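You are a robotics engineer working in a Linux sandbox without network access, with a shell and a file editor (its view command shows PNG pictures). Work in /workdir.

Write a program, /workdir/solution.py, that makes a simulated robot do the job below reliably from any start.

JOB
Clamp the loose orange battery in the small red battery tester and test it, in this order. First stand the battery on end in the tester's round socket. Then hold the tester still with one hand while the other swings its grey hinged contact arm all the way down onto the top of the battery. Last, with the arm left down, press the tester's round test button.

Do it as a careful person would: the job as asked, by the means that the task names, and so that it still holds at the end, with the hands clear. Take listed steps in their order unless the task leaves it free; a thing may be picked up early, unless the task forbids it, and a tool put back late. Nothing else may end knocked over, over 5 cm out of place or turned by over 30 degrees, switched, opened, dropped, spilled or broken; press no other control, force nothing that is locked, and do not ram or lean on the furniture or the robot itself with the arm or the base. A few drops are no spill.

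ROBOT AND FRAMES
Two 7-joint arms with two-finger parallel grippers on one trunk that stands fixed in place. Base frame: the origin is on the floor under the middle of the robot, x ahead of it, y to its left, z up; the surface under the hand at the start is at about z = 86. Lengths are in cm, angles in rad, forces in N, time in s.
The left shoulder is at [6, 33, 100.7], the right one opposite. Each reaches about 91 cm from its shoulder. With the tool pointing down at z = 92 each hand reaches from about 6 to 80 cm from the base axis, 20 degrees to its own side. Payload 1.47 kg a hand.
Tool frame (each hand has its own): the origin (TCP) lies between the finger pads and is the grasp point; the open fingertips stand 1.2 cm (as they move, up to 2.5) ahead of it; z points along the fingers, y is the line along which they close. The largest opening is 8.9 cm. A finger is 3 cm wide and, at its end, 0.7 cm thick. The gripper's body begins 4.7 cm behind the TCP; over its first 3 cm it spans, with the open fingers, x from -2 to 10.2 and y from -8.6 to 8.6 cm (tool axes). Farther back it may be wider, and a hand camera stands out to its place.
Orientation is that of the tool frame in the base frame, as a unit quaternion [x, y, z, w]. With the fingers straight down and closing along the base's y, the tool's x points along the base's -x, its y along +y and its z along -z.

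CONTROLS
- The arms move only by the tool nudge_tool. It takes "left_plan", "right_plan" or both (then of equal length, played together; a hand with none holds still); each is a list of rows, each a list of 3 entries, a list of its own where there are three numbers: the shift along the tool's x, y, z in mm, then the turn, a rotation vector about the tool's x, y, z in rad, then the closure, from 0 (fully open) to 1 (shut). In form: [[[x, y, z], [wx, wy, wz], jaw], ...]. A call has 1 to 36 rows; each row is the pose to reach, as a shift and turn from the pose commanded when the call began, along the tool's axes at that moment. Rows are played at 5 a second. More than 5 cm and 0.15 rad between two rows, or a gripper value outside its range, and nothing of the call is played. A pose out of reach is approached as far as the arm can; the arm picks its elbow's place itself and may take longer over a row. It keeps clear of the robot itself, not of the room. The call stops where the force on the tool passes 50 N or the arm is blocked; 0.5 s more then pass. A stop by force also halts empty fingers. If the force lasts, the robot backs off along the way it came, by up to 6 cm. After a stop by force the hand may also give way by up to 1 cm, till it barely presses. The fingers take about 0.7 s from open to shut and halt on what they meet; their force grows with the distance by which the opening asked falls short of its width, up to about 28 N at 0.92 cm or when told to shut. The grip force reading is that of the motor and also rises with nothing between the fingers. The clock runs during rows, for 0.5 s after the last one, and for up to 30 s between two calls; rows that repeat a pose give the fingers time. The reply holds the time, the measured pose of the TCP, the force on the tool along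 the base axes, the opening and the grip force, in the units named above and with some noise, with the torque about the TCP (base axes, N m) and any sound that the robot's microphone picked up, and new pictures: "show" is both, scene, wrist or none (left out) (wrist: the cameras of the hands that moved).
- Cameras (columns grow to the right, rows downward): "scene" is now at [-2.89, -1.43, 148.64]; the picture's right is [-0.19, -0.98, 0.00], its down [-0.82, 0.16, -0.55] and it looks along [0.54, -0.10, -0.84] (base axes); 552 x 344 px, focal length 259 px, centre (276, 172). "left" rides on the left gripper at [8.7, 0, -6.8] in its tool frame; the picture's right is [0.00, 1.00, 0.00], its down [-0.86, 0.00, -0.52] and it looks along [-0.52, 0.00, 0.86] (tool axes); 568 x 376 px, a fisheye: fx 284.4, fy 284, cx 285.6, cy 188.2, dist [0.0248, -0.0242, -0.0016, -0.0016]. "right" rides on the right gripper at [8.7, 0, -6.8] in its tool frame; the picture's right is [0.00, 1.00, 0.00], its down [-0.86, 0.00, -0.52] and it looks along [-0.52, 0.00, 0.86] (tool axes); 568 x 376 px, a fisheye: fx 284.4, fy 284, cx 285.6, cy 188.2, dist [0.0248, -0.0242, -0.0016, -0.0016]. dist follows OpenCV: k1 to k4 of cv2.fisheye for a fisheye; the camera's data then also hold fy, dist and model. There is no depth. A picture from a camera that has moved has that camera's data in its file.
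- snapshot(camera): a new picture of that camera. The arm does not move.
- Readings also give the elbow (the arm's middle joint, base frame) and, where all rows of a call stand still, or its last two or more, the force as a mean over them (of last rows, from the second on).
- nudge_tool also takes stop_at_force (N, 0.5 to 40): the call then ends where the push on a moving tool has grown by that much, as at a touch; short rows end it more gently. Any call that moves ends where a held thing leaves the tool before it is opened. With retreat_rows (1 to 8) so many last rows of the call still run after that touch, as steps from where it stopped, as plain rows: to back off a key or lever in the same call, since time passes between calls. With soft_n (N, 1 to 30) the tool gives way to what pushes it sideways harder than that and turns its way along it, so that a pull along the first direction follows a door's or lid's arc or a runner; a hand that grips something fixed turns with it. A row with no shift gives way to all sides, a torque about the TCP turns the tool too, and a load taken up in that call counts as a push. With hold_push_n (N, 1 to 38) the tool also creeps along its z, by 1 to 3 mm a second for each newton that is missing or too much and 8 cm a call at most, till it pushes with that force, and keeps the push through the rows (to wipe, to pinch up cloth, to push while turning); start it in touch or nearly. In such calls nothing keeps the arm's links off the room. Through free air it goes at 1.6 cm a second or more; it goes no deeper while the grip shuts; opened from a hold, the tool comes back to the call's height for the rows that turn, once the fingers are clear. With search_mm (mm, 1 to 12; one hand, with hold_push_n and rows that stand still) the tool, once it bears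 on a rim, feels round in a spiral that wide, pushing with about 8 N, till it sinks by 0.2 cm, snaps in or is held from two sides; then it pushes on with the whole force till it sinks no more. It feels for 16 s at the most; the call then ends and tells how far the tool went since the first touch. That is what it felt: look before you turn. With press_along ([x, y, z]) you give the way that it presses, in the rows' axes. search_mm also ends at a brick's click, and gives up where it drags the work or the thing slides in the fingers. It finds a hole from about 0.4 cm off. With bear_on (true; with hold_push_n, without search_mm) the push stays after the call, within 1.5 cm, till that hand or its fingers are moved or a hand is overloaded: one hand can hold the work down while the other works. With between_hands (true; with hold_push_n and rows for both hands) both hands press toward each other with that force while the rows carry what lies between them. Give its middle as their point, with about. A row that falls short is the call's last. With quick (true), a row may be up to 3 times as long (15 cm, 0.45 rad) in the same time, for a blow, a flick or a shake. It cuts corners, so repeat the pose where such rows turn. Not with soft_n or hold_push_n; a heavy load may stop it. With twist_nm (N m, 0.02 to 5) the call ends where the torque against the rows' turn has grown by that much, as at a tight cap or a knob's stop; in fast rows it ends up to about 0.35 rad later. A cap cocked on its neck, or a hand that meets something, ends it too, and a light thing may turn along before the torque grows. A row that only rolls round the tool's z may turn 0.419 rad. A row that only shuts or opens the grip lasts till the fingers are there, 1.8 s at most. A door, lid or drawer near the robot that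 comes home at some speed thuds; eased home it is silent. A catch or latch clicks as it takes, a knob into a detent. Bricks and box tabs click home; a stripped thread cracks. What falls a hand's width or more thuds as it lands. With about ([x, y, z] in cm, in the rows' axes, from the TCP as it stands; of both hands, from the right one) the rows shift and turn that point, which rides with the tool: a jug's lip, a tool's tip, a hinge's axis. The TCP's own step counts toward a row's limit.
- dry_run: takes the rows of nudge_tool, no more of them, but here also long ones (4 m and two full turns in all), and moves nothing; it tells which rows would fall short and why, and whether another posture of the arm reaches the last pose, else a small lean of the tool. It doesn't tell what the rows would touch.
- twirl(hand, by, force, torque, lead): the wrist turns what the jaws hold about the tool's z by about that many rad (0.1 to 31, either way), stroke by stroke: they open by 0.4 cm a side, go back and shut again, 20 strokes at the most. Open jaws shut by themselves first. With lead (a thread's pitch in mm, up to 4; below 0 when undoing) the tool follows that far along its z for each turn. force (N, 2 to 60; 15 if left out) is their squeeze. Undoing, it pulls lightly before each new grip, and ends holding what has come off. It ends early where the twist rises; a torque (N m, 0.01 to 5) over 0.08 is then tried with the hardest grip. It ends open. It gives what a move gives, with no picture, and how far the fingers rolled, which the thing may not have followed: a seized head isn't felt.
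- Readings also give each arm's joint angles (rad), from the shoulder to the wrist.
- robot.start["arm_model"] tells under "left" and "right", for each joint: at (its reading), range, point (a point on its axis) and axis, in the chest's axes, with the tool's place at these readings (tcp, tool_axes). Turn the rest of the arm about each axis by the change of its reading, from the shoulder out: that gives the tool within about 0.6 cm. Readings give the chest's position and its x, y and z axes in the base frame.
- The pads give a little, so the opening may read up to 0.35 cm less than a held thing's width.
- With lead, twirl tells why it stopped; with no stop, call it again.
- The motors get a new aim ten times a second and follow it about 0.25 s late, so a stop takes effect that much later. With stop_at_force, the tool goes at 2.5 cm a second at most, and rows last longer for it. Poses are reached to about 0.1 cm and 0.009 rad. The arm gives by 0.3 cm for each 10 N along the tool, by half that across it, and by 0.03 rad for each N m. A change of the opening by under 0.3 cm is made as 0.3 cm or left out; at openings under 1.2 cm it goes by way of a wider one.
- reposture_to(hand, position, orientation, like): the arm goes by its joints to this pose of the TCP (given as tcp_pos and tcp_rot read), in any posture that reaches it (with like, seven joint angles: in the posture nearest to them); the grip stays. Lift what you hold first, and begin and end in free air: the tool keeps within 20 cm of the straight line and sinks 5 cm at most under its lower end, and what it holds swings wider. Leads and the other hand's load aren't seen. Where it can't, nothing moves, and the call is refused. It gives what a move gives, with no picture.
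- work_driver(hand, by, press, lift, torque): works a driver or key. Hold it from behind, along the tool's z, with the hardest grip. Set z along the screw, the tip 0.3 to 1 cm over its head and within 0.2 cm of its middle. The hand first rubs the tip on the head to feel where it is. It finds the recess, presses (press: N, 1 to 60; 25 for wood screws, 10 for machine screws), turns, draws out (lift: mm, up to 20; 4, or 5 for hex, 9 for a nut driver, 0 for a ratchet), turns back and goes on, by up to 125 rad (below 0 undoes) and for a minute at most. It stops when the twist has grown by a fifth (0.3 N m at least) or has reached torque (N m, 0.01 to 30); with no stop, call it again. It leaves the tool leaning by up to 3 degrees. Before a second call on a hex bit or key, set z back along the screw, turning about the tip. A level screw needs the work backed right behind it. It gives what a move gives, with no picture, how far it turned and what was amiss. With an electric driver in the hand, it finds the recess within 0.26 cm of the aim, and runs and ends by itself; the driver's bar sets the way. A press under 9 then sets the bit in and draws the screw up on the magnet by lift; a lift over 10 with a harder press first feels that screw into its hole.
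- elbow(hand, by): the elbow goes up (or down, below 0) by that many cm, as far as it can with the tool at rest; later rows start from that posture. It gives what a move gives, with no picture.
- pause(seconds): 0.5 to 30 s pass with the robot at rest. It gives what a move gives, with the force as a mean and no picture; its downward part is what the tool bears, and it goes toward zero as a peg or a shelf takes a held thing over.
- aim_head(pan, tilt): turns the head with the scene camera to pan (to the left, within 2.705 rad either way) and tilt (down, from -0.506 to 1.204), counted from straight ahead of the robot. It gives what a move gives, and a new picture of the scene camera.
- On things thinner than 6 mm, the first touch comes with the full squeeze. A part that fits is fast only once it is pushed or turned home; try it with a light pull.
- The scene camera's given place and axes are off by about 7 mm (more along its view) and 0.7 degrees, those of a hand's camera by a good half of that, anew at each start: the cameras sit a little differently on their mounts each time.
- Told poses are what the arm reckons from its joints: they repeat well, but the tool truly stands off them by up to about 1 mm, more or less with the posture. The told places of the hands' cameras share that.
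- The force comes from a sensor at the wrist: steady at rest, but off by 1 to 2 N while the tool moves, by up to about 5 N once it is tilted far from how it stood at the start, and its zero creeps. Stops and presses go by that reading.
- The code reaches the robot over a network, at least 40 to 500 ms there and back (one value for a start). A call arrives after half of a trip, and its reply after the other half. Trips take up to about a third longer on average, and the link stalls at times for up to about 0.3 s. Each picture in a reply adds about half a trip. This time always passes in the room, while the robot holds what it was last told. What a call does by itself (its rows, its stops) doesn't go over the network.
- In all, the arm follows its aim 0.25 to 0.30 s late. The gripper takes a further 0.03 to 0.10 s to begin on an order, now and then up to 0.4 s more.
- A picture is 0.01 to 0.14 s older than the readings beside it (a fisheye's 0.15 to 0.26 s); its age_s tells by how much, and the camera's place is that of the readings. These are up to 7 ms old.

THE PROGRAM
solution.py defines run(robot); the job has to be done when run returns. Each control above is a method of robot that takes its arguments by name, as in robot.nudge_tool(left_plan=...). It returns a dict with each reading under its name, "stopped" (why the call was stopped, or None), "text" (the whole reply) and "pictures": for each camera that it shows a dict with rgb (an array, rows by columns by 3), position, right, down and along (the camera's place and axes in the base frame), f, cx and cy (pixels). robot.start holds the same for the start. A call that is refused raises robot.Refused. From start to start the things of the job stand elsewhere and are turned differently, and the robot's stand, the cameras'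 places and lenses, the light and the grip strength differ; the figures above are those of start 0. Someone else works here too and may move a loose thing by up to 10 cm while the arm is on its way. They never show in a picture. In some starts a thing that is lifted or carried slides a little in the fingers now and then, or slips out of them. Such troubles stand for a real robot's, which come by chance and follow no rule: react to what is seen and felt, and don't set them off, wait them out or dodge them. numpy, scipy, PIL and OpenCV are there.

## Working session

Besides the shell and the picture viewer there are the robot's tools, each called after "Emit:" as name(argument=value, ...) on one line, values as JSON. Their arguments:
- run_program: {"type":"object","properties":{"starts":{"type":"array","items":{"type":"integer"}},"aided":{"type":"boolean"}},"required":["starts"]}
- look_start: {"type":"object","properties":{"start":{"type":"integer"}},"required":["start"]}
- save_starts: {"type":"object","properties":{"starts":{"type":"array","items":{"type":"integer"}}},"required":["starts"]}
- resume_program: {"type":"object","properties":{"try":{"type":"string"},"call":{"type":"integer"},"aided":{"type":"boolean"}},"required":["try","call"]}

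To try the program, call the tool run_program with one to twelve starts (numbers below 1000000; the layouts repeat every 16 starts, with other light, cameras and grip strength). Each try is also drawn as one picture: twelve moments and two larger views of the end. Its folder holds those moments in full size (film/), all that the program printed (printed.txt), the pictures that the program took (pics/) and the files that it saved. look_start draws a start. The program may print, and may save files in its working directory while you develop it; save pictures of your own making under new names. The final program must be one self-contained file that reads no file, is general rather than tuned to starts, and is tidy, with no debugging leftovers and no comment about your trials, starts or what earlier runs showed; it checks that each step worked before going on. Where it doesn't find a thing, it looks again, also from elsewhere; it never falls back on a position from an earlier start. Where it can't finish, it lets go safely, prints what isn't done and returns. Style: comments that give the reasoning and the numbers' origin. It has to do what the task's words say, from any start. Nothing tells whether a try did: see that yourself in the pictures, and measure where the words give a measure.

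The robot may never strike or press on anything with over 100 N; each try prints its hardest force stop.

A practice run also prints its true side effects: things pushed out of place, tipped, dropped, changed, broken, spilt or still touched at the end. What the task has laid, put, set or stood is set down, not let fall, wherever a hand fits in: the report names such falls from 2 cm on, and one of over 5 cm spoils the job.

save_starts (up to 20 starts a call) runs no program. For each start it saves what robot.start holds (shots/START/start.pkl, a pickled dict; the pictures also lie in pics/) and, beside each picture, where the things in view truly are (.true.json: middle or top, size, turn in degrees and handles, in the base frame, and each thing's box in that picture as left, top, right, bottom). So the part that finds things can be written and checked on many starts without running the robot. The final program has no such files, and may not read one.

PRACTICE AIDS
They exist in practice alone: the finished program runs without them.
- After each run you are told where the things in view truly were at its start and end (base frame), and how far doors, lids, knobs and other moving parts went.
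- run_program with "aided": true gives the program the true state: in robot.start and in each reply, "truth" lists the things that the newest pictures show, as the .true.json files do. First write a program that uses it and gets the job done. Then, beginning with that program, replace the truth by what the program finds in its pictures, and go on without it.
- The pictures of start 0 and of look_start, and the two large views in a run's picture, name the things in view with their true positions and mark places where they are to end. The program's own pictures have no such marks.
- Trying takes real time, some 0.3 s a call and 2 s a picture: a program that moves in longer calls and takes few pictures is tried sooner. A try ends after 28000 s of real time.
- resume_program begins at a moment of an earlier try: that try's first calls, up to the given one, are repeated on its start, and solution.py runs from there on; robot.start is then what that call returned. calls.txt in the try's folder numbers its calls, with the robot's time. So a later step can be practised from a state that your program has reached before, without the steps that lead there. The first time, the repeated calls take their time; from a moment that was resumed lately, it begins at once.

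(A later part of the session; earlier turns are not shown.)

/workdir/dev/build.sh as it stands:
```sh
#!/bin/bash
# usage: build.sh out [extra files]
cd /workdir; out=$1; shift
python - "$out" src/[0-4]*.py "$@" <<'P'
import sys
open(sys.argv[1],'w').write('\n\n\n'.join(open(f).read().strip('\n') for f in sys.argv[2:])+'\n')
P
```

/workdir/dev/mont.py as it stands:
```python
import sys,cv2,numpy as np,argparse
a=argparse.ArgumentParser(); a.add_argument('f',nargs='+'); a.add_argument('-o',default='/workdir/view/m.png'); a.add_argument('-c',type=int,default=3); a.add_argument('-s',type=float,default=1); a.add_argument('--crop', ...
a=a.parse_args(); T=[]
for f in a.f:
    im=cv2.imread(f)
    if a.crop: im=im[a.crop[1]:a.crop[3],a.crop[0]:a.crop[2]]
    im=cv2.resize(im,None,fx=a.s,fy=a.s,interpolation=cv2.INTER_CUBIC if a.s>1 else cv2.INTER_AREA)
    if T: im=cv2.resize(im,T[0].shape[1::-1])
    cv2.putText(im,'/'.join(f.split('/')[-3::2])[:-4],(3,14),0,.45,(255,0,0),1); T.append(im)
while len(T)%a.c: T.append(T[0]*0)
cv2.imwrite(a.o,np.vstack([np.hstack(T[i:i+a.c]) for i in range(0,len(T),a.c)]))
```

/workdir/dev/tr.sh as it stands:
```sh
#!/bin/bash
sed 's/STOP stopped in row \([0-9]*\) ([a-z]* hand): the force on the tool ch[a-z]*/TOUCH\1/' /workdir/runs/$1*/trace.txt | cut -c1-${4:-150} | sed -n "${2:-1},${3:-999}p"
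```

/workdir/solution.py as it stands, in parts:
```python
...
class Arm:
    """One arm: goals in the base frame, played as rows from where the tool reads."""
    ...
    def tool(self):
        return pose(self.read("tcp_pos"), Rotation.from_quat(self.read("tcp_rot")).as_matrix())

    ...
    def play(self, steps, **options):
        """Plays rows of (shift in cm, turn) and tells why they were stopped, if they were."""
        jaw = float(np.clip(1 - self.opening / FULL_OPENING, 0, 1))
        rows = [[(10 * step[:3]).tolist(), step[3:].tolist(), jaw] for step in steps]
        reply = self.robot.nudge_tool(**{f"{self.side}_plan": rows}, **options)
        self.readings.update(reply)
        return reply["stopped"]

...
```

```bash
cd /workdir; cat src/20_kin.py src/30_vision.py
```

```text
# ---------------------------------------------------------------- choosing postures

# One way to do a step with one arm: its key poses, the joints at each, the balls that the arm
# fills on the way, and how awkward it is.
Way = namedtuple("Way", "side poses joints balls cost")

# Balls that wrap the hand (x, y, z in tool axes, radius): fingers, linkage, body, plug, camera.
HAND_BALLS = np.array([[0, 0, 0.5, 2.6], [0, 3.5, -5.5, 3.6], [0, -3.5, -5.5, 3.6],
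                       [0, 0, -10.5, 5.5], [0, 0, -17, 5.5], [-4.6, 0, -10.3, 2.8],
                       [9.3, 0, -8.2, 2.6]])
# Radii along the arm: upper arm (2), elbow, forearm (4), wrist (2).
LINK_RADII = np.array([7, 7, 8, 6.5, 5.5, 5.5, 6, 6.5, 5.5])
BALL_RADII = np.r_[LINK_RADII, HAND_BALLS[:, 3]]
# Elbow up and a little outward, wrist bent a right angle: far from all limits.
EASY_JOINTS = np.array([0.9, -0.3, -0.4, 1.8, 0.0, 1.5, 0.0])
EASY_WEIGHTS = np.array([0.3, 0.3, 0.5, 0.3, 0.3, 0.3, 0.02])


class Chain:
    """An arm's kinematics from robot.start, for many postures at once."""

    def __init__(self, start, side):
        model = start["arm_model"][side]
        chest = pose(start["chest position"], np.transpose(start["chest axes"]))
        self.side = side
        self.zero = np.array(model["at"])
        self.low, self.high = np.transpose(model["range"])
        self.points = out_of(chest, model["point"])
        self.axes = unit(np.array(model["axis"]) @ chest[:3, :3].T)
        self.tool = chest @ pose(model["tcp"], np.transpose(model["tool_axes"]))

    def forward(self, joints):
        """Tool poses, and a point on each joint's axis with its direction."""
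        frame = np.tile(np.eye(4), (len(joints), 1, 1))
        step = frame.copy()
        points, axes = [], []
        for angles, point, axis in zip((joints - self.zero).T, self.points, self.axes):
            points.append(frame[:, :3, :3] @ point + frame[:, :3, 3])
            axes.append(frame[:, :3, :3] @ axis)
            step[:, :3, :3] = Rotation.from_rotvec(angles[:, None] * axis).as_matrix()
            step[:, :3, 3] = point - step[:, :3, :3] @ point
            frame = frame @ step
        return frame @ self.tool, np.stack(points, 1), np.stack(axes, 1)

    def cramp(self, joints):
        """How far each joint is inside the last 0.5 rad of its range, signed."""
        return joints - np.clip(joints, self.low + 0.5, self.high - 0.5)

    def solve(self, goals, seeds, rounds):
        """Damped least squares; the spare freedom stays near the seed and off the limits."""
        joints, lever = seeds.copy(), 30.0      # 30 cm of shift weigh as much as 1 rad
        for left in range(rounds, -1, -1):
            tools, points, axes = self.forward(joints)
            twist = Rotation.from_matrix(goals[:, :3, :3] @ tools[:, :3, :3].swapaxes(1, 2))
            error = np.c_[(goals - tools)[:, :3, 3] / lever, twist.as_rotvec()]
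            if not left:
                return joints, np.linalg.norm(error, axis=1) < 0.005
            rows = np.concatenate([np.cross(axes, tools[:, None, :3, 3] - points) / lever, axes], 2)
            drift = (0.2 * EASY_WEIGHTS * (seeds - joints) - 0.6 * self.cramp(joints)) * (left > 3)
            error -= np.einsum("nj,nji->ni", drift, rows)
            normal = rows.swapaxes(1, 2) @ rows + 0.003 * np.eye(6)
            step = drift + (rows @ np.linalg.solve(normal, error[..., None]))[..., 0]
            step /= np.maximum(1, np.abs(step).max(1, keepdims=True) / 0.4)
            joints = np.clip(joints + step, self.low + 0.12, self.high - 0.12)

    def balls(self, joints):
        """Centres of the balls of BALL_RADII."""
        tools, points, axes = self.forward(joints)
        shoulder, upper, elbow, wrist = points[:, 1:5].swapaxes(0, 1)
        knee = wrist + axes[:, 4] * np.sum((elbow - wrist) * axes[:, 4], 1, keepdims=True)
        heel = points[:, 6] + axes[:, 6] * np.sum((wrist - points[:, 6]) * axes[:, 6], 1,
                                                  keepdims=True)
        links = [(shoulder + upper) / 2, upper, elbow]
        links += [knee + (wrist - knee) * share for share in (0.2, 0.4, 0.6, 0.8, 1)] + [heel]
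        hand = HAND_BALLS[:, :3] @ tools[:, :3, :3].swapaxes(1, 2) + tools[:, None, :3, 3]
        return np.concatenate([np.stack(links, 1), hand], 1)

    def awkwardness(self, joints, balls, bench):
        """Postures cost for nearing a limit, the bench, the head's mast or the bench's far side."""
        links = balls[:, :len(LINK_RADII)]
        over_bench = links[..., 2] - LINK_RADII - bench
        off_mast = np.hypot(links[..., 0] + 4, links[..., 1]) - LINK_RADII
        # Nothing tells how tall the things beyond the work are, so links out there stay high.
        beyond = np.minimum(links[..., 0] + LINK_RADII - 68, 32 - over_bench)
        near = np.maximum(np.maximum(7 - over_bench, 10 - off_mast), beyond / 2).max(1)
        return ((joints - EASY_JOINTS) ** 2 @ EASY_WEIGHTS + 25 * (self.cramp(joints) ** 2).sum(1)
                + 0.15 * np.maximum(near, 0) ** 2)

    def ways(self, options, bench):
        """All ways through the options, each (key poses, cost of its own), the easiest first."""
        seeds = np.array([EASY_JOINTS + [-0.7 * swivel, 0, swivel, 0, 0, 0, roll]
                          for swivel in (-0.7, 0, 0.7) for roll in (-1.7, 1.7)])
        poses = np.repeat([keys for keys, _ in options], len(seeds), 0)
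        cost = np.repeat([float(own) for _, own in options], len(seeds))
        joints = np.tile(seeds, (len(options), 1))
        track, filled = [], []
        for goals in poses.swapaxes(0, 1):
            joints, reached = self.solve(goals, joints, 8 if track else 30)
            track.append(joints)
            filled.append(self.balls(joints))
            cost += np.where(reached, self.awkwardness(joints, filled[-1], bench), np.inf) \
                / poses.shape[1]
        track, filled = np.stack(track, 1), np.stack(filled, 1)
        return [Way(self.side, poses[i], track[i], filled[i], cost[i])
                for i in np.argsort(cost) if np.isfinite(cost[i])]


def clearance(balls, others):
    """Least gap between one arm's balls (key, ball, 3) and each of many (way, key, ball, 3)."""
    apart = np.linalg.norm(others[:, :, None, :, None] - balls[None, None, :, None, :], axis=-1)
    return (apart - BALL_RADII - BALL_RADII[:, None]).min((1, 2, 3, 4))


def best_pairs(firsts, seconds):
    """For each way of one arm the best way of the other at the same time: (cost, first, second)."""
    pairs = []
    if seconds:
        balls = np.array([way.balls for way in seconds])
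        costs = np.array([way.cost for way in seconds])
        for first in firsts:
            gaps = clearance(first.balls, balls)
            total = first.cost + costs + 0.4 * np.maximum(5 - gaps, 0) ** 2
            best = np.argmin(total)
            if gaps[best] > 0.5:
                pairs.append((total[best], first, seconds[best]))
    return pairs
# ---------------------------------------------------------------- pictures

# Kinds of edge, each sought in its own layer. R - G parts the tester's paint, and the battery's
# sleeve, from wood, white and grey, and hardly sees shadows on wood; G parts white from red;
# G - B parts orange from red.
PAINT, WHITE, ORANGE, ORANGE_ON_RED = range(4)


def ramp(values, zero, one):
    return np.clip((values - zero) / (one - zero), 0, 1)


class View:
    """A picture with its lens, its camera's told pose and soft masks of the colours sought."""

    def __init__(self, camera, picture):
        self.camera = camera
        axes = np.c_[picture["right"], picture["down"], picture["along"]]
        self.told = pose(picture["position"], Rotation.from_matrix(axes).as_matrix())
        self.focal = np.array([picture["f"], picture.get("fy", picture["f"])])
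        self.centre = np.array([picture["cx"], picture["cy"]])
        self.fisheye = picture["dist"] if picture.get("model") == "fisheye" else None
        rgb = cv2.GaussianBlur(np.asarray(picture["rgb"], np.float32), (0, 0), 0.6)
        red, green, blue = rgb.transpose(2, 0, 1)
        self.layers = (red - green, green, red - green, green - blue)
        hue, vivid, value = cv2.cvtColor(rgb / 255, cv2.COLOR_RGB2HSV).transpose(2, 0, 1)
        hue = (hue + 180) % 360 - 180
        # Hues: the tester's red 10, the battery's orange 23, wood 37 degrees, all lower in
        # shade. Saturation: both paints 0.8, wood 0.5.
        self.lit = ramp(np.maximum(value, 1.6 * value * vivid), 0.17, 0.23)
        self.red = ramp(np.abs(hue), 21, 16) * ramp(vivid, 0.35, 0.5) * self.lit
        self.orange = (ramp(hue - 4 * value, 11, 15) * ramp(hue, 34, 29) * self.lit
                       * ramp(vivid + 0.25 * value, 0.77, 0.9)
                       * ramp(green / (red + 1) - 0.2 * value, 0.52, 0.44))
        self.pale = ramp(vivid, 0.38, 0.24) * ramp(value, 0.12, 0.2)

    def radius(self, angle):
        """How far from the centre, in focal lengths, a ray at this angle lands."""
        if self.fisheye is None:
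            return np.tan(np.minimum(angle, 1.4))
        angle = np.minimum(angle, 1.4)
        return angle * np.polyval([*self.fisheye[::-1], 1], angle ** 2)

    def project(self, eye, points):
        local = into(eye, points)
        aside = np.maximum(np.linalg.norm(local[..., :2], axis=-1, keepdims=True), 1e-9)
        radius = self.radius(np.arctan2(aside, local[..., 2:]))
        return self.centre + self.focal * local[..., :2] * radius / aside

    def rays(self, eye, pixels):
        flat = (pixels - self.centre) / self.focal
        table = np.linspace(0, 1.4, 300)
        angle = np.interp(np.linalg.norm(flat, axis=-1, keepdims=True), self.radius(table), table)
        return np.concatenate([unit(flat) * np.sin(angle), np.cos(angle)], -1) @ eye[:3, :3].T

    def at_height(self, eye, pixels, height):
        rays = self.rays(eye, pixels)
        return eye[:3, 3] + rays * (height - eye[2, 3]) / np.minimum(rays[..., 2:], -0.02)


def sample(layer, pixels):
    return ndimage.map_coordinates(layer, [pixels[..., 1], pixels[..., 0]], order=1)


def blobs(mask, least):
    """The pixels (column, row) of each patch of the mask, the largest first."""
    labels, _ = ndimage.label(mask)
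    sizes = np.bincount(labels.ravel())[1:]
    return [np.argwhere(labels == i + 1)[:, ::-1].astype(float)
            for i in np.argsort(-sizes)[:12] if sizes[i] >= least]


def within_reach(place):
    return 15 < place[0] < 75 and abs(place[1]) < 60


# ---------------------------------------------------------------- what the things look like

def box_depth(origin, rays, box):
    """How far each ray goes before it enters the box; infinite if it misses."""
    ends = (box[:, None] - origin) / np.where(np.abs(rays) < 1e-9, 1e-9, rays)
    enter, leave = ends.min(0).max(1), ends.max(0).min(1)
    return np.where((enter < leave) & (enter > 0), enter, np.inf)


def lever_frame(angle):
    return pose(HINGE, turn(X, -angle))


def tester_depths(origin, rays, lever):
    """Depths along rays, in the tester's frame, to its red parts, its grey ones and its socket."""
    inset = np.array([[0.08], [-0.08]])     # the rounded edges stand back from the boxes
    red = np.minimum(box_depth(origin, rays, PLATE + inset),
                     box_depth(origin, rays, HOUSING + inset))
    hinge = lever_frame(lever)
    grey = np.minimum(box_depth(origin, rays, POST),
                      box_depth(into(hinge, origin), rays @ hinge[:3, :3], LEVER))
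    return red, grey, box_depth(origin, rays, CUP)


def red_silhouette(origin, rays, lever):
    """Which rays, in the tester's frame, end on its red paint."""
    red, grey, cup = tester_depths(origin, rays, lever)
    spots = origin + rays * np.minimum(red, 1e3)[:, None]
    return ((red < np.minimum(grey, cup))
            & (np.linalg.norm((spots - BUTTON) * [1, 1, 0.7], axis=1) > BUTTON_RADIUS + 0.1)
            & ((np.linalg.norm(spots - DIAL, axis=1) > DIAL_RADIUS + 0.25)
               | (spots[:, 1] > HOUSING[0, 1] + 0.2)))


def match_tester(view, eye, frame, lever):
    """Slides the tester's paint, drawn at this pose, over the picture's red: (overlap, pose)."""
    middle = out_of(frame, 4 * Z)
    # Cells of 0.5 cm: 8 cm each way hold the drawing, 4 more are for sliding it.
    cell = 0.5 * view.focal[0] / np.linalg.norm(middle - eye[:3, 3])
    grid = view.project(eye, middle) + cell * np.mgrid[-24:25, -24:25].transpose(1, 2, 0)
    rays = view.rays(eye, grid[8:-8, 8:-8].reshape(-1, 2)) @ frame[:3, :3]
    drawn = red_silhouette(into(frame, eye[:3, 3]), rays, lever).reshape(33, 33)
    border = ndimage.binary_dilation(drawn, iterations=3) & ~drawn
    both, shown, spilt = (
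        cv2.matchTemplate(np.float32(sample(layer, grid)), np.float32(shape), cv2.TM_CCORR)
        for layer, shape in ((view.red, drawn), (view.lit, drawn), (view.red, border)))
    # What black fingers hide doesn't count against a match, up to a third of it.
    overlap = both / (np.maximum(shown, 0.67 * drawn.sum()) + spilt + 1)
    i, j = np.unravel_index(np.argmax(overlap), overlap.shape)
    return overlap[i, j], shifted(frame, view.at_height(eye, grid[16 + i, 16 + j], middle[2]) - middle)


def tester_guesses(view, eye, bench, lever):
    """Rough (overlap, x, y, yaw) of the tester round each solid red patch, the best first."""
    guesses = []
    for patch in blobs(ndimage.binary_opening(view.red > 0.5, iterations=3), 40)[:6]:
        middle = view.at_height(eye, patch.mean(0), bench + 3)
        if within_reach(middle):
            matches = [match_tester(view, eye, pose(middle - 3 * Z, turn(Z, yaw)), lever)
                       for yaw in range(0, 360, 10)]
            # Perspective changes with the place, so the best are drawn again where they landed.
            for _, frame in sorted(matches, key=lambda match: -match[0])[:6]:
                overlap, frame = match_tester(view, eye, frame, lever)
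                if overlap > 0.5:
                    guesses.append((overlap, *frame[:2, 3], np.radians(heading_of(frame[:, 0]))))
    return sorted(guesses, reverse=True)


def circle(first, second, count, span=np.pi):
    angles = ((np.arange(count) + 0.5) / count * 2 - 1)[:, None] * span
    return np.cos(angles) * first + np.sin(angles) * second


def rounded_outline(origin, box):
    """Points and outward normals of a rounded box's outline as seen from the origin."""
    core = box + [[EDGE_RADIUS], [-EDGE_RADIUS]]
    points, normals = [], []
    for along, side_a, side_b in itertools.product(range(3), (0, 1), (0, 1)):
        a, b = (along + 1) % 3, (along + 2) % 3
        line = np.zeros((int(np.ptp(core[:, along]) / 0.4) + 1, 3))
        line[:, along] = np.linspace(*core[:, along], len(line))
        line[:, a], line[:, b] = core[side_a, a], core[side_b, b]
        normal = unit(np.cross(np.eye(3)[along], origin - line[0]))
        normal *= np.sign(normal[a]) * (2 * side_a - 1)
        if normal[b] * (2 * side_b - 1) > 0:
            points.append(line + EDGE_RADIUS * normal)
            normals.append(np.tile(normal, (len(line), 1)))
    return np.concatenate(points), np.concatenate(normals)


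def tester_edges(origin, lever):
    """Its visible edges: points, the directions in which their layers fall, and those layers."""
    parts = []
    for box in (PLATE, HOUSING):
        points, normals = rounded_outline(origin, box)
        beside = tester_depths(origin, unit(points + 0.25 * normals - origin), lever)
        within = tester_depths(origin, unit(points - 0.2 * normals - origin), lever)
        clear = (np.isinf(beside[0]) & np.isinf(beside[2])
                 & (np.minimum(*within[1:]) > np.linalg.norm(points - origin, axis=1)))
        parts.append((points[clear], normals[clear], np.full(clear.sum(), PAINT)))
    # White discs on red, and the socket's dark bore within its bright rim.
    for middle, radius, face, sign in ((BUTTON, BUTTON_RADIUS, Z, 1), (DIAL, DIAL_RADIUS, -Y, 1),
                                       (SOCKET, SOCKET_BORE, Z, -1)):
        spokes = circle(X, np.cross(face, X), 24)
        points = middle + radius * spokes
        nearest = np.min(tester_depths(origin, unit(points - origin), lever), axis=0)
        clear = ((nearest > np.linalg.norm(points - origin, axis=1) - 0.05)
                 & (unit(origin - middle) @ face > 0.4))
        parts.append((points[clear], sign * spokes[clear], np.full(clear.sum(), WHITE)))
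    return [np.concatenate(column) for column in zip(*parts)]


def cell_edges(origin):
    """The outline of the orange sleeve in the battery's frame: points and outward normals."""
    facing = unit(origin * [0, 1, 1])
    aside = np.cross(X, facing)
    length = np.linspace(SLEEVE[0] + 0.15, SLEEVE[1] - 0.15, 20)[:, None] * X
    arc = SLEEVE_RADIUS * circle(facing, aside, 10, 1.0)
    points = [length + SLEEVE_RADIUS * aside, length - SLEEVE_RADIUS * aside,
              arc + SLEEVE[0] * X, arc + SLEEVE[1] * X]
    return np.concatenate(points), np.repeat([aside, -aside, -X, X], [20, 20, 10, 10], axis=0)


def cell_scores(view, eye, middles, axes):
    """How well each pose explains the picture, up to 1: orange on the sleeve, none round it."""
    facing = eye[:3, 3] - middles
    aside = unit(np.cross(axes, facing))
    facing = np.cross(aside, axes)

    def mean(layer, along, across):
        along, across = (grid.reshape(-1, 1, 1) for grid in np.meshgrid(along, across))
        bulge = np.sqrt(np.maximum(CELL_RADIUS ** 2 - across ** 2, 0))
        spots = middles + along * axes + across * aside + bulge * facing
        return sample(layer, view.project(eye, spots)).mean(0)

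    length, width = np.linspace(SLEEVE[0] + 0.2, SLEEVE[1] - 0.2, 7), (-0.45, 0, 0.45)
    return (0.85 * mean(view.orange, length, width)
            + 0.15 * mean(view.pale, SLEEVE[1] + np.array([0.35, 0.75]), width)
            - 0.7 * mean(view.orange, length, (-1.05, 1.05))
            - 0.3 * mean(view.orange, SLEEVE + [-0.4, 0.4], width))


# ---------------------------------------------------------------- where the things are

# The state: the tester (x, y, z of the bench, yaw); the battery's middle, heading and rise, from
# the bench or in the tool that holds it; for each side the camera's error on its mount (shift,
# turn) and the shift by which the tool truly stands off its told place.
TESTER, CELL = np.arange(0, 4), np.arange(4, 9)
MOUNT = {"left": np.arange(9, 15), "right": np.arange(15, 21)}
SAG = {"left": np.arange(21, 24), "right": np.arange(24, 27)}
SAG_SPREAD = 0.05
# Neighbouring edge points share their errors, so each counts as this coarse (pixels).
EDGE_SPREAD = 1.2

Fit = namedtuple("Fit", "share count state rows misses")


def tester_frame(state):
    return pose(state[TESTER[:3]], turn(Z, np.degrees(state[TESTER[3]])))


def find_edges(view, pixels, normals, layers, reach):
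    """Offsets along the normals to the steepest falls nearby, their weights, and which show."""
    steps = np.arange(-reach - 1.5, reach + 1.6, 0.5)
    spots = pixels[:, None] + steps[:, None] * normals[:, None]
    profile = np.choose(layers[:, None], [sample(layer, spots) for layer in view.layers])
    fall, steps = profile[:, :-4] - profile[:, 4:], steps[2:-2]
    peaks = (fall[:, 1:-1] >= fall[:, :-2]) & (fall[:, 1:-1] > fall[:, 2:])
    best = 1 + np.argmax(fall[:, 1:-1] * peaks * np.exp(-0.5 * (steps[1:-1] / reach) ** 2), 1)
    before, top, after = (fall[np.arange(len(fall)), best + k] for k in (-1, 0, 1))
    offsets = steps[best] + 0.25 * np.clip(
        (after - before) / np.maximum(2 * top - before - after, 1e-6), -1, 1)
    # Black fingers and the picture's border hide edges, and across the paint they make false ones.
    shows = sample(view.lit, pixels - 1.5 * normals) > 0.5
    for beyond in (2.5, offsets[:, None] + 2.5):
        shows &= (layers != PAINT) | (sample(view.lit, pixels + beyond * normals) > 0.5)
    return offsets, ramp(top, 5, 16) * (top >= np.maximum(before, after)) * shows, shows


class Scene:
    """A Kalman filter over the things' poses and the cameras' errors, fed with model edges."""

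    def __init__(self):
        self.state = np.zeros(27)
        self.state[TESTER[2]] = 86.0
        # The mounts' spreads (0.4 cm, 0.4 degrees) and the sag's are the robot's stated ones.
        mount = [0.4] * 3 + [0.008] * 3
        self.spread = np.diag(np.square([50, 50, 0.7, 5] + [1] * 5 + 2 * mount + [SAG_SPREAD] * 6))
        self.lever = LEVER_OPEN
        self.holder = None

    @property
    def bench(self):
        return self.state[TESTER[2]]

    @property
    def yaw(self):
        return np.degrees(self.state[TESTER[3]])

    @property
    def tester(self):
        return tester_frame(self.state)

    @property
    def cell(self):
        return self.cell_frame(self.state)

    def anchor(self, state):
        if self.holder is None:
            return pose(state[TESTER[2]] * Z)
        return shifted(self.holder.tool, state[SAG[self.holder.side]])

    def cell_frame(self, state):
        """The battery's pose; its x points to the plus end."""
        heading, rise = np.degrees(state[CELL[3:]])
        return self.anchor(state) @ pose(state[CELL[:3]], turn(Z, heading) @ turn(Y, -rise))

    def eye(self, view, state=None):
        """Where the view's camera truly is."""
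        if view.camera not in SIDES:
            return view.told
        state = self.state if state is None else state
        mount = state[MOUNT[view.camera]]
        error = pose(mount[:3], Rotation.from_rotvec(mount[3:]).as_matrix())
        return shifted(view.told @ error, state[SAG[view.camera]])

    def loosened(self, entries, spreads):
        spread = self.spread.copy()
        spread[entries, :] = spread[:, entries] = 0
        spread[entries, entries] = np.square(spreads)
        return spread

    def assume(self, entries, values, spreads):
        self.state[entries] = values
        self.spread = self.loosened(entries, spreads)

    def posture_changed(self, side, by):
        """The sag belongs to a posture: it is forgotten as the joints move on (rad)."""
        keep = np.ones(len(self.state))
        keep[SAG[side]] = np.exp(-0.01 - by / 2)
        self.state *= keep
        self.spread = self.spread * np.outer(keep, keep) + np.diag(1 - keep ** 2) * SAG_SPREAD ** 2

    def fit(self, view, frame_of, edges_of, state, prior, spread):
        """Pulls a thing's edges onto the picture's, searching ever more narrowly."""
        firmness = np.linalg.inv(spread)

        def drawn(at, points):
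            return view.project(self.eye(view, at), out_of(frame_of(at), points))

        for reach in (7, 5, 3, 2, 2):
            points, normals, layers = edges_of(frame_of(state), self.eye(view, state)[:3, 3])
            pixels = drawn(state, points)
            normals = unit(drawn(state, points + 0.02 * normals) - pixels)
            offsets, weights, shows = find_edges(view, pixels, normals, layers, reach)
            rows = np.array([((drawn(state + nudge, points) - pixels) * normals).sum(1) * 1e4
                             for nudge in 1e-4 * np.eye(len(state))]).T
            misses = offsets
            for width in (reach, reach / 2, reach / 3, reach / 4):
                trust = weights / (1 + (misses / width) ** 2) / EDGE_SPREAD ** 2
                step = np.linalg.solve((rows.T * trust) @ rows + firmness,
                                       (rows.T * trust) @ offsets + firmness @ (prior - state))
                misses = offsets - rows @ step
            state = state + step
        count = np.sum((np.abs(misses) < 1.2) & (weights > 0.2))
        root = np.sqrt(trust)
        return Fit(count / max(shows.sum(), 1), count, state, rows * root[:, None], misses * root)

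    def absorb(self, fit, loose_prior, loose_spread):
        """Takes a fit in, and tells whether the thing has moved (beyond 4 sigma) since the last."""
        def update(prior, spread):
            firmness = np.linalg.inv(spread)
            misses = fit.misses + fit.rows @ (fit.state - prior)
            spread = np.linalg.inv(fit.rows.T @ fit.rows + firmness)
            step = spread @ fit.rows.T @ misses
            strain = np.sum((misses - fit.rows @ step) ** 2) + step @ firmness @ step
            return strain, prior + step, (spread + spread.T) / 2

        kept, fresh = update(self.state, self.spread), update(loose_prior, loose_spread)
        moved = kept[0] > fresh[0] + 16
        _, self.state, self.spread = fresh if moved else kept
        return moved

    def guessed(self, free, values):
        """The state with other values for two places and an angle, the angle kept in its turn."""
        state = self.state.copy()
        state[free] = values
        state[free[2]] -= 2 * np.pi * np.round((values[2] - self.state[free[2]]) / (2 * np.pi))
        return state

    def see_tester(self, view):
        """Whether the view shows the tester; if so its pose is brought up to date."""
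        free = TESTER[[0, 1, 3]]
        loose = self.loosened(free, [3, 3, 0.5])

        def edges_of(frame, eye):
            return tester_edges(into(frame, eye), self.lever)

        def starts():
            if within_reach(self.state[TESTER]):
                yield self.state
            for guess in tester_guesses(view, self.eye(view), self.bench, self.lever)[:5]:
                yield self.guessed(free, guess[1:])

        # At the right pose three quarters of the edges or more are met, at wrong ones under half.
        best = None
        for start in starts():
            fit = self.fit(view, tester_frame, edges_of, start, start, loose)
            if fit.count >= 45 and fit.share > (best.share if best else 0.62):
                best = fit
                if fit.share > 0.75:
                    break
        if best:
            self.absorb(best, best.state, loose)
        return best is not None

    def sleeve_edges(self, frame, eye):
        """The sleeve's edges that no holding finger hides, each with its layer."""
        points, normals = cell_edges(into(frame, eye))
        if self.holder:
            tool, sights = self.holder.tool, out_of(frame, points) - eye
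            origin = into(tool, eye)
            # The upper half lies dark between the pads; from the side the nearer finger hides more.
            clear = points[:, 0] < 0.3
            if abs(origin[1]) > 3:
                finger = np.array([[-1.75, CELL_RADIUS, -3], [1.75, CELL_RADIUS + 1, 2.65]])
                finger[:, 1] *= np.sign(origin[1])
                clear &= np.isinf(box_depth(origin, unit(sights) @ tool[:3, :3], finger))
            points, normals = points[clear], normals[clear]
        rays = unit(out_of(frame, points + 0.2 * normals) - eye) @ self.tester[:3, :3]
        on_red = red_silhouette(into(self.tester, eye), rays, self.lever)
        return points, normals, np.where(on_red, ORANGE_ON_RED, ORANGE)

    def scores(self, view, free, guesses):
        """The battery's scores with these entries of the state set to each guess."""
        cells = np.tile(self.state[CELL], (len(guesses), 1))
        cells[:, free - CELL[0]] = guesses
        heading, rise = cells[:, 3:].T
        axes = np.c_[np.cos(rise) * np.cos(heading), np.cos(rise) * np.sin(heading), np.sin(rise)]
        anchor = self.anchor(self.state)
        return cell_scores(view, self.eye(view), out_of(anchor, cells[:, :3]),
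                           axes @ anchor[:3, :3].T)

    def see_lying_cell(self, view):
        """Whether the view shows the battery on the bench; tries all headings at all orange."""
        eye, free, guesses = self.eye(view), CELL[[0, 1, 3]], [self.state[CELL[[0, 1, 3]]]]
        headings = np.radians(np.arange(0, 360, 10))
        ahead = np.c_[np.cos(headings), np.sin(headings)]
        for patch in blobs(ndimage.binary_opening(view.orange > 0.5, np.ones((2, 2))), 12):
            middle = view.at_height(eye, patch.mean(0), self.bench + CELL_RADIUS)
            # Beyond 48 cm it is under 8 pixels wide, and small coloured things look like it.
            if within_reach(middle) and np.linalg.norm(middle - eye[:3, 3]) < 48:
                for along, across in itertools.product((-0.5, 0, 0.5), (-0.2, 0, 0.2)):
                    places = (middle[:2] + (along - SLEEVE.mean()) * ahead
                              + across * ahead[:, ::-1] * [-1, 1])
                    guesses.extend(np.c_[places, headings])
        scores = self.scores(view, free, guesses)
        if scores.max() < 0.45:
            return False
        start = self.guessed(free, guesses[np.argmax(scores)])
        loose = self.loosened(free, [1, 1, 0.3])
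        fit = self.fit(view, self.cell_frame, self.sleeve_edges, start, start, loose)
        if fit.count < 35:
            return False
        self.absorb(fit, fit.state, loose)
        return True

    def see_held_cell(self, view):
        """Whether the view shows the battery between the pads, where it may have slid or turned."""
        free = CELL[[0, 2, 4]]
        start, loose = self.state, self.spread
        # The holder's own camera looks along the pads' plane, so it only checks and refines.
        if view.camera != self.holder.side:
            slides = np.mgrid[-1.6:1.61:0.2, -1.6:1.61:0.2, -0.6:0.61:0.1].reshape(3, -1).T
            scores = self.scores(view, free, start[free] + slides) - slides ** 2 @ [0.02, 0.02, 0.2]
            start = self.guessed(free, start[free] + slides[np.argmax(scores)])
            loose = self.loosened(free, [0.5, 0.5, 0.12])
        fit = self.fit(view, self.cell_frame, self.sleeve_edges, start, self.state, loose)
        if fit.count < 12 or fit.share < 0.55:
            return False
        self.absorb(fit, self.state, loose)
        return True
```

```bash
cd /workdir; ls runs runs/006*; dev/tr.sh 006 1 75 170; cat runs/006*/calls.txt | head -60
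```

```text
runs:
002_start0
003_start5
004_start0
005_start1
006_start1

runs/006_start1:
calls.txt
film
film.png
pics
printed.txt
solution.py
trace.txt
   tester l True 0.92/159  [46.87 -2.73 86.12] -165.0 [ 0.   -0.02  0.03]
   tester r True 0.78/119  [46.93 -2.63 85.82] -165.0 [-0.04  0.12 -0.32]
   cell l True score 0.90 1.00/60  [37.31 12.31 86.52] [-1.  0. -0.] 
   cell r True score 0.86 0.98/59  [37.32 12.39 86.44] [-1.   -0.01 -0.  ] 
#1 2.6 repos r [ 33.06 -32.94 117.75] F [-0.1, 0.2, -0.2] g 8.89    dq 0.02
#2 4.5 repos l [ 49.89  -3.41 108.74] F [0.2, -0.3, -0.1] g 8.89    dq 0.02
#3 5.5 nudge l [ 49.86  -3.33 106.23] F [0.1, 0.0, -0.1] g 8.89    
   TRUTH ery:([37.5, 12.0, 86.7], -90.0, 90) ter:([46.9, -2.9, 90.2], -166.0, 0) arm:95.0 ton:-0.0
   tester l True 0.93/122  [47.26 -2.41 86.07] -165.1 [0.15 0.2  0.54]
   cell l False score 0.46 0.57/34 [37.79 12.45 86.78] [-1.   -0.01 -0.  ] 
#5 6.7 nudge l [ 49.91  -3.27 109.09] F [0.0, -0.2, 0.3] g 8.89    
#6 11.9 repos l [ 51.24   6.24 109.01] F [-0.1, -0.2, 0.0] g 8.89    dq 0.09
#7 12.9 nudge l [ 51.27   6.05 104.06] F [0.2, -0.1, 0.2] g 8.89    
   tester l True 0.96/160  [46.98 -2.64 86.29] -165.1 [-0.18  0.04  0.35]
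   cell l True score 0.60 0.85/51  [37.56 12.19 87.06] [-1.   -0.03 -0.  ] 
#9 14.2 nudge l [ 51.25   6.06 109.35] F [0.0, -0.1, 0.2] g 8.89    
#10 16.0 repos l [ 32.94  32.99 118.37] F [0.2, -0.3, -0.1] g 8.89    dq 0.00
#11 18.0 repos r [ 49.62  -4.32 109.29] F [0.3, 0.3, 0.2] g 8.89    dq 0.02
#12 19.7 nudge r [ 49.62  -4.59 106.98] F [0.0, 0.2, 0.0] g 8.89    
   tester r True 0.98/132  [46.93 -2.68 86.16] -165.2 [ 0.02  0.23 -0.87]
   cell r False score 0.29 [37.48 12.15 86.88] [-1.   -0.03 -0.  ] 
#14 20.7 repos l [ 32.99  33.03 118.17] F [0.0, 0.1, -0.2] g 8.89    dq 0.00
#15 21.6 nudge r [ 49.62  -4.61 109.13] F [-0.2, 0.2, 0.0] g 8.89    
#16 23.5 repos r [ 44.56   6.44 109.15] F [0.2, 0.3, -0.1] g 8.89    dq 0.03
#17 24.5 nudge r [ 44.51   6.4  104.19] F [0.3, 0.3, 0.5] g 8.89    
   tester r True 0.92/164  [46.95 -2.7  86.16] -165.2 [ 0.04  0.29 -0.93]
   cell r False score 0.21 [37.49 12.14 86.88] [-1.   -0.03 -0.  ] 
#19 26.1 nudge r [ 44.56   6.5  109.08] F [0.4, 0.7, -0.6] g 8.89    
#20 28.6 repos r [ 33.01 -33.03 118.13] F [0.0, 0.0, 0.1] g 8.89    dq 0.04
#21 30.5 repos l [ 35.05  12.04 109.19] F [0.1, -0.7, -0.3] g 8.89    dq 0.04
#22 31.9 nudge l [35.08 12.08 97.69] F [0.1, -0.2, 0.0] g 3.61    
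   tester l True 0.93/161  [46.85 -2.74 86.  ] -165.1 [-0.23 -0.17  0.6 ]
   cell l True score 0.87 0.95/57  [37.42 12.09 86.72] [-1.   -0.01 -0.  ] 
#24 33.3 nudge l [34.94 12.04 91.1 ] F [-0.1, -0.2, -0.1] g 3.61    
   tester l True 0.93/149  [46.86 -2.74 85.99] -165.2 [-0.23 -0.2   0.58]
   cell l True score 0.75 0.93/56  [37.44 12.11 86.72] [-1.   -0.01 -0.  ] 
#26 34.6 nudge l [35.06 12.1  89.49] F [-0.1, -0.4, 0.0] g 3.61    
#27 36.8 nudge l [35.08 12.11 88.62] F [-0.1, -0.2, 0.3] g 3.61 {'stop_at_force': 3} TOUCH8   
#28 37.6 nudge l [35.07 12.13 88.7 ] F [-0.1, -0.2, -0.2] g 3.61    
#29 39.0 nudge l [35.07 12.13 88.69] F [-0.1, -0.2, -0.3] g 1.36    
#30 40.5 nudge l [35.03 12.14 91.69] F [-0.1, -0.1, -0.5] g 1.36    
#31 42.3 nudge l [ 34.91  12.12 109.01] F [-0.1, -0.5, -0.3] g 1.36    
#32 45.0 repos l [ 50.15   0.8  109.18] F [0.0, 0.0, 0.1] g 1.36    dq 0.01
#33 46.9 repos r [ 37.5   -1.61 109.2 ] F [0.1, -0.1, -0.5] g 8.89    dq 0.03
#34 47.9 nudge r [ 37.59  -1.73 103.46] F [0.3, 0.1, -0.2] g 8.89    
   TRUTH ery:([50.2, -1.2, 106.8], -75.0, 1) ter:([46.9, -2.9, 90.2], -166.0, 0) arm:95.0 ton:-0.0
   tester r True 0.95/134  [46.87 -2.75 85.99] -165.3 [-0.06  0.26 -0.85]
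#36 49.8 nudge l [50.09  0.87 97.14] F [0.0, 0.1, -0.2] g 1.36    
   TRUTH ery:([50.1, -1.2, 94.7], -74.0, 1) ter:([46.9, -2.9, 90.2], -166.0, 0) arm:95.0 ton:-0.0
   tester r True 0.93/132  [46.87 -2.75 85.99] -165.4 [-0.08  0.27 -0.85]
   cell r True score 0.62 1.00/36  [50.11 -0.97 94.71] [-0.   -0.01  1.  ] [-0.12 -0.    3.05  0.   -2.19]
   tester l True 0.89/156  [46.87 -2.74 85.98] -165.4 [-0.2  -0.2   0.62]
   cell l False 0.49/19 [50.12 -0.96 94.69] [-0.   -0.01  1.  ] [-0.07 -0.    3.03  0.   -2.19]
#39 51.8 nudge l [50.06  0.7  95.45] F [0.1, -0.2, 0.1] g 1.36    
   TRUTH ery:([50.1, -1.4, 93.1], -74.0, 1) ter:([46.9, -2.9, 90.2], -166.0, 0) arm:95.0 ton:-0.0
   tester r True 0.90/131  [46.87 -2.74 85.98] -165.4 [-0.08  0.27 -0.85]
   cell r True score 0.62 1.00/35  [50.07 -1.16 92.98] [ 0.01 -0.    1.  ] [-0.06 -0.    3.05 -0.   -2.19]
   tester l True 0.92/152  [46.87 -2.74 85.98] -165.4 [-0.2  -0.22  0.61]
   cell l True 0.62/24  [50.04 -1.16 93.03] [ 0.01 -0.    1.  ] [-0.1  -0.01  3.01 -0.   -2.19]
#42 53.2 nudge l [50.06  0.67 95.15] F [-0.1, -0.3, 0.1] g 1.36    
#43 54.2 nudge l [50.07  0.8  94.86] F [0.3, 0.0, -0.2] g 1.36    
foot [-0.04  0.08  0.15]
#44 55.8 nudge l [50.1   0.83 94.61] F [0.1, 0.1, -0.3] g 1.36 {'stop_at_force': 4} TOUCH5   
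foot [-0.01  0.11 -0.1 ]
#45 57.4 nudge l [50.05  0.73 95.46] F [0.1, -0.2, 0.0] g 1.36    
   tester r True 0.90/129  [46.88 -2.74 85.98] -165.5 [-0.08  0.27 -0.86]
   cell r True score 0.62 1.00/35  [50.05 -1.15 93.03] [-0. -0.  1.] [-0.11 -0.02  3.02 -0.   -2.19]
   tester l True 0.92/155  [46.89 -2.74 85.99] -165.5 [-0.19 -0.23  0.61]
   cell l True 0.56/22  [50.03 -1.15 93.04] [-0. -0.  1.] [-0.12 -0.01  3.01  0.   -2.19]
#48 58.8 nudge l [50.11  0.71 95.12] F [0.1, -0.1, -0.2] g 1.36    
#49 59.8 nudge l [50.11  0.83 94.92] F [0.1, -0.2, -0.1] g 1.36    
foot [-0.01  0.04  0.23]
#50 61.5 nudge l [50.15  0.84 94.62] F [0.1, 0.3, 0.1] g 1.36 {'stop_at_force': 4} TOUCH5   
foot [ 0.02  0.06 -0.07]
#51 63.1 nudge l [50.1   0.7  95.45] F [-0.2, -0.1, -0.2] g 1.36    
1 2.6 s reposture_to
2 4.5 s reposture_to
3 5.5 s nudge_tool
4 5.6 s snapshot
5 6.7 s nudge_tool
6 11.9 s reposture_to
7 12.9 s nudge_tool
8 13.0 s snapshot
9 14.2 s nudge_tool
10 16.0 s reposture_to
11 18.0 s reposture_to
12 19.7 s nudge_tool
13 19.8 s snapshot
14 20.7 s reposture_to
15 21.6 s nudge_tool
16 23.5 s reposture_to
17 24.5 s nudge_tool
18 24.6 s snapshot
19 26.1 s nudge_tool
20 28.6 s reposture_to
21 30.5 s reposture_to
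22 31.9 s nudge_tool
23 32.0 s snapshot
24 33.3 s nudge_tool
25 33.4 s snapshot
26 34.6 s nudge_tool
27 36.8 s nudge_tool
28 37.6 s nudge_tool
29 39.0 s nudge_tool
30 40.5 s nudge_tool
31 42.3 s nudge_tool
32 45.0 s reposture_to
33 46.9 s reposture_to
34 47.9 s nudge_tool
35 48.0 s snapshot
36 49.8 s nudge_tool
37 49.9 s snapshot
38 50.1 s snapshot
39 51.8 s nudge_tool
40 51.9 s snapshot
41 52.1 s snapshot
42 53.2 s nudge_tool
43 54.2 s nudge_tool
44 55.8 s nudge_tool
45 57.4 s nudge_tool
46 57.5 s snapshot
47 57.7 s snapshot
48 58.8 s nudge_tool
49 59.8 s nudge_tool
50 61.5 s nudge_tool
51 63.1 s nudge_tool
52 63.2 s snapshot
53 63.4 s snapshot
54 64.5 s nudge_tool
55 65.5 s nudge_tool
56 67.0 s nudge_tool
57 68.7 s nudge_tool
58 68.8 s snapshot
59 69.0 s snapshot
60 70.1 s nudge_tool
```

```bash
cd /workdir; cat > dev/x1.py <<'E'
def run(robot):
    rd = dict(robot.start); arm = Arm.__new__(Arm); arm.robot, arm.side, arm.readings, arm.opening = robot, 'left', rd, 0
    def show(n): print(n, rd['clock'], arm.tool[:3,3].round(2), rd['left_contact_force'], rd['left_ft_torque'], rd['left_finger_gap'], rd.get('stopped'), [l for l in rd['text'].split('\n') if not l.startswith(('left_', 'right_', 'chest', 'head ', 'clock', 'stopped'))])
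    show('start')
    arm.play(np.zeros((10, 6)), hold_push_n=6, search_mm=3, press_along=(-Z @ arm.tool[:3,:3]).tolist())
    show('search')
    robot.snapshot(camera='right'); robot.snapshot(camera='left')
E
dev/build.sh solution.py dev/x1.py
```

```text
(no output)
```

Emit:
resume_program(try="006_start1", call=43, aided=true)

```text
start 1: the program ran to its end; ended at 72 s after 3 calls; force stops 0; side effects: cell is still touched; picture: runs/007_start1/film.png
truly, at the start (base frame, cm): rechargeable battery middle [37.5, 12.0, 86.7], turned -90.0 degrees; tester slot top [50.1, -1.2, 87.9], turned -166.0 degrees; battery tester middle [46.9, -2.9, 90.2], turned -166.0 degrees; battery tester contact arm middle [50.6, -3.4, 95.6], turned to 95.0 degrees (shut 0.0, open 95.0); battery tester test button middle [44.6, -1.9, 87.7], slid to -0.0 (shut 0.0, open 0.2); rechargeable battery middle [34.5, -25.0, 86.7], turned -90.0 degrees; rolled socks middle [53.5, -37.0, 88.3]; checked tea towel middle [62.7, 24.8, 86.1], its own corners [[50.5, 37.3, 86.1], [50.0, 13.5, 86.1], [74.1, 12.8, 86.1], [74.6, 36.7, 86.1]], 100% lying open; rolled socks middle [62.5, -37.0, 88.6]; middle bench drawer middle [42.2, -8.3, 72.2], slid to 0.0 (shut 0.0, open 32.8)
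truly, at the end (base frame, cm): rechargeable battery middle [50.0, -1.3, 90.9], turned -76.0 degrees; tester slot top [50.0, -1.4, 87.9], turned -168.0 degrees; battery tester middle [46.7, -2.9, 90.2], turned -168.0 degrees; battery tester contact arm middle [50.5, -3.6, 95.6], turned to 95.0 degrees (shut 0.0, open 95.0); battery tester test button middle [44.5, -1.9, 87.7], slid to -0.0 (shut 0.0, open 0.2); middle bench drawer middle [42.2, -8.3, 72.2], slid to 0.0 (shut 0.0, open 32.8); checked tea towel middle [62.7, 24.8, 86.1], its own corners [[50.5, 37.3, 86.1], [50.0, 13.5, 86.1], [74.1, 12.8, 86.1], [74.6, 36.7, 86.1]], 100% lying open; rechargeable battery middle [34.5, -25.0, 86.7], turned -90.0 degrees; battery charger power switch middle [77.5, -11.5, 88.4], slid to 0.0 (shut 0.0, open 1.2); battery charger fast switch middle [77.5, -22.5, 88.4], slid to 0.0 (shut 0.0, open 1.2); battery charger middle [81.0, -17.0, 89.7], turned -90.0 degrees; rolled socks middle [53.5, -37.0, 88.3]; wind-up lantern crank middle [89.0, 3.5, 89.5], turned to -0.0 degrees (shut 0.0, open 360.0); rolled socks middle [62.5, -37.0, 88.6]; wind-up lantern middle [89.0, 10.0, 98.3], turned -90.0 degrees; battery charger contact arm middle [86.2, -17.0, 95.4], turned to 95.0 degrees (shut 0.0, open 95.0)
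truly, parts that move: battery tester contact arm turns from 0 (shut) to 95 (open) degrees: 95 at the start, 95 to 95 on the way, 95 at the end; battery tester test button slides from 0 (shut) to 2 (open) mm: -0 at the start, -0 to -0 on the way, -0 at the end; middle bench drawer slides from 0 (shut) to 328 (open) mm: 0 at the start, 0 to 0 on the way, 0 at the end; battery charger power switch slides from 0 (shut) to 12 (open) mm: 0 at the start, 0 to 0 on the way, 0 at the end; battery charger fast switch slides from 0 (shut) to 12 (open) mm: 0 at the start, 0 to 0 on the way, 0 at the end; battery charger contact arm turns from 0 (shut) to 95 (open) degrees: 95 at the start, 95 to 95 on the way, 95 at the end; wind-up lantern power switch slides from 0 (shut) to 12 (open) mm: -0 at the start, -0 to -0 on the way, -0 at the end; wind-up lantern crank turns from 0 (shut) to 360 (open) degrees: -0 at the start, -0 to -0 on the way, -0 at the end
start 54.2 [50.07  0.82 94.87] [0.3, 0.0, -0.2] [0.02, 0.02, -0.02] 1.36 None ["left joints allow a turn about the tool's z of: [4.538, -1.571]"]
search 71.9 [50.02  0.77 93.22] [-0.6, 0.2, 6.1] [-0.05, -0.02, 0.0] 1.36 None ["left joints allow a turn about the tool's z of: [4.363, -1.571]", 'the left tool went since the first touch: [-0.09, -0.03, -1.1]']
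```

```bash
cd /workdir; ls runs/007_start1/pics | tail; python dev/mont.py $(ls runs/007_start1/pics/*.png | tail -2) -c 2 -s 1.5
```

```text
056_right.json
056_right.png
057_left.json
057_left.png
```

View /workdir/view/m.png

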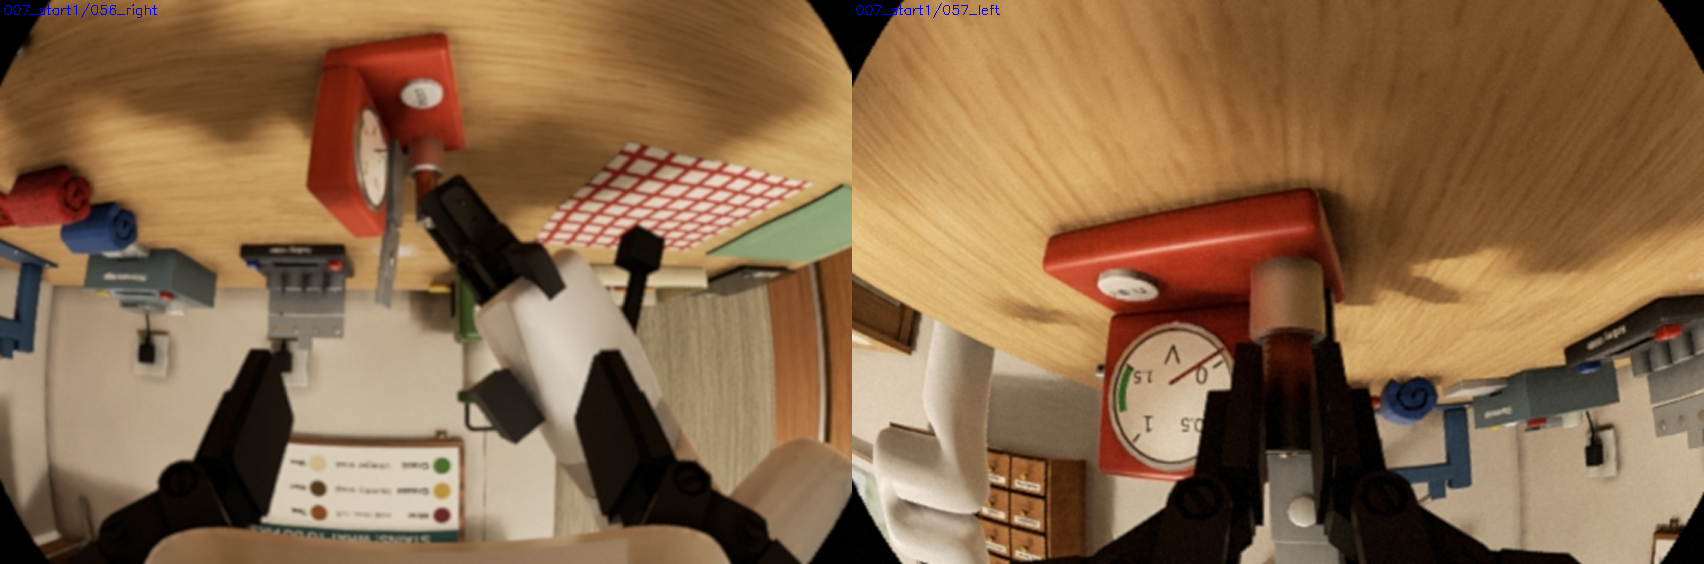

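```bash
cd /workdir; cat > dev/x1.py <<'E'
def run(robot):
    rd = dict(robot.start); arm = Arm.__new__(Arm); arm.robot, arm.side, arm.readings, arm.opening = robot, 'left', rd, 0
    def show(n): print(n, rd['clock'], arm.tool[:3,3].round(2), rd['left_contact_force'], rd['left_ft_torque'], rd['left_finger_gap'], rd.get('stopped'), [l for l in rd['text'].split('\n') if not l.startswith(('left', 'right_', 'chest', 'head ', 'clock', 'stopped'))])
    def truth():
        for t in robot.snapshot(camera='right')['truth']:
            if t['name'] in ('rechargeable battery', 'battery tester') and t['centre'][1] > -20: print('   ', t['name'][-6:], t['centre'], t['yaw'], t['tilt'], end='')
        print()
    show('start')
    for f in (3, 6, 9, 12, 16, 22):
        arm.play(np.zeros((10, 6)), hold_push_n=f, press_along=(-Z @ arm.tool[:3,:3]).tolist())
        show(f); truth()
E
dev/build.sh solution.py dev/x1.py
```

```text
(no output)
```

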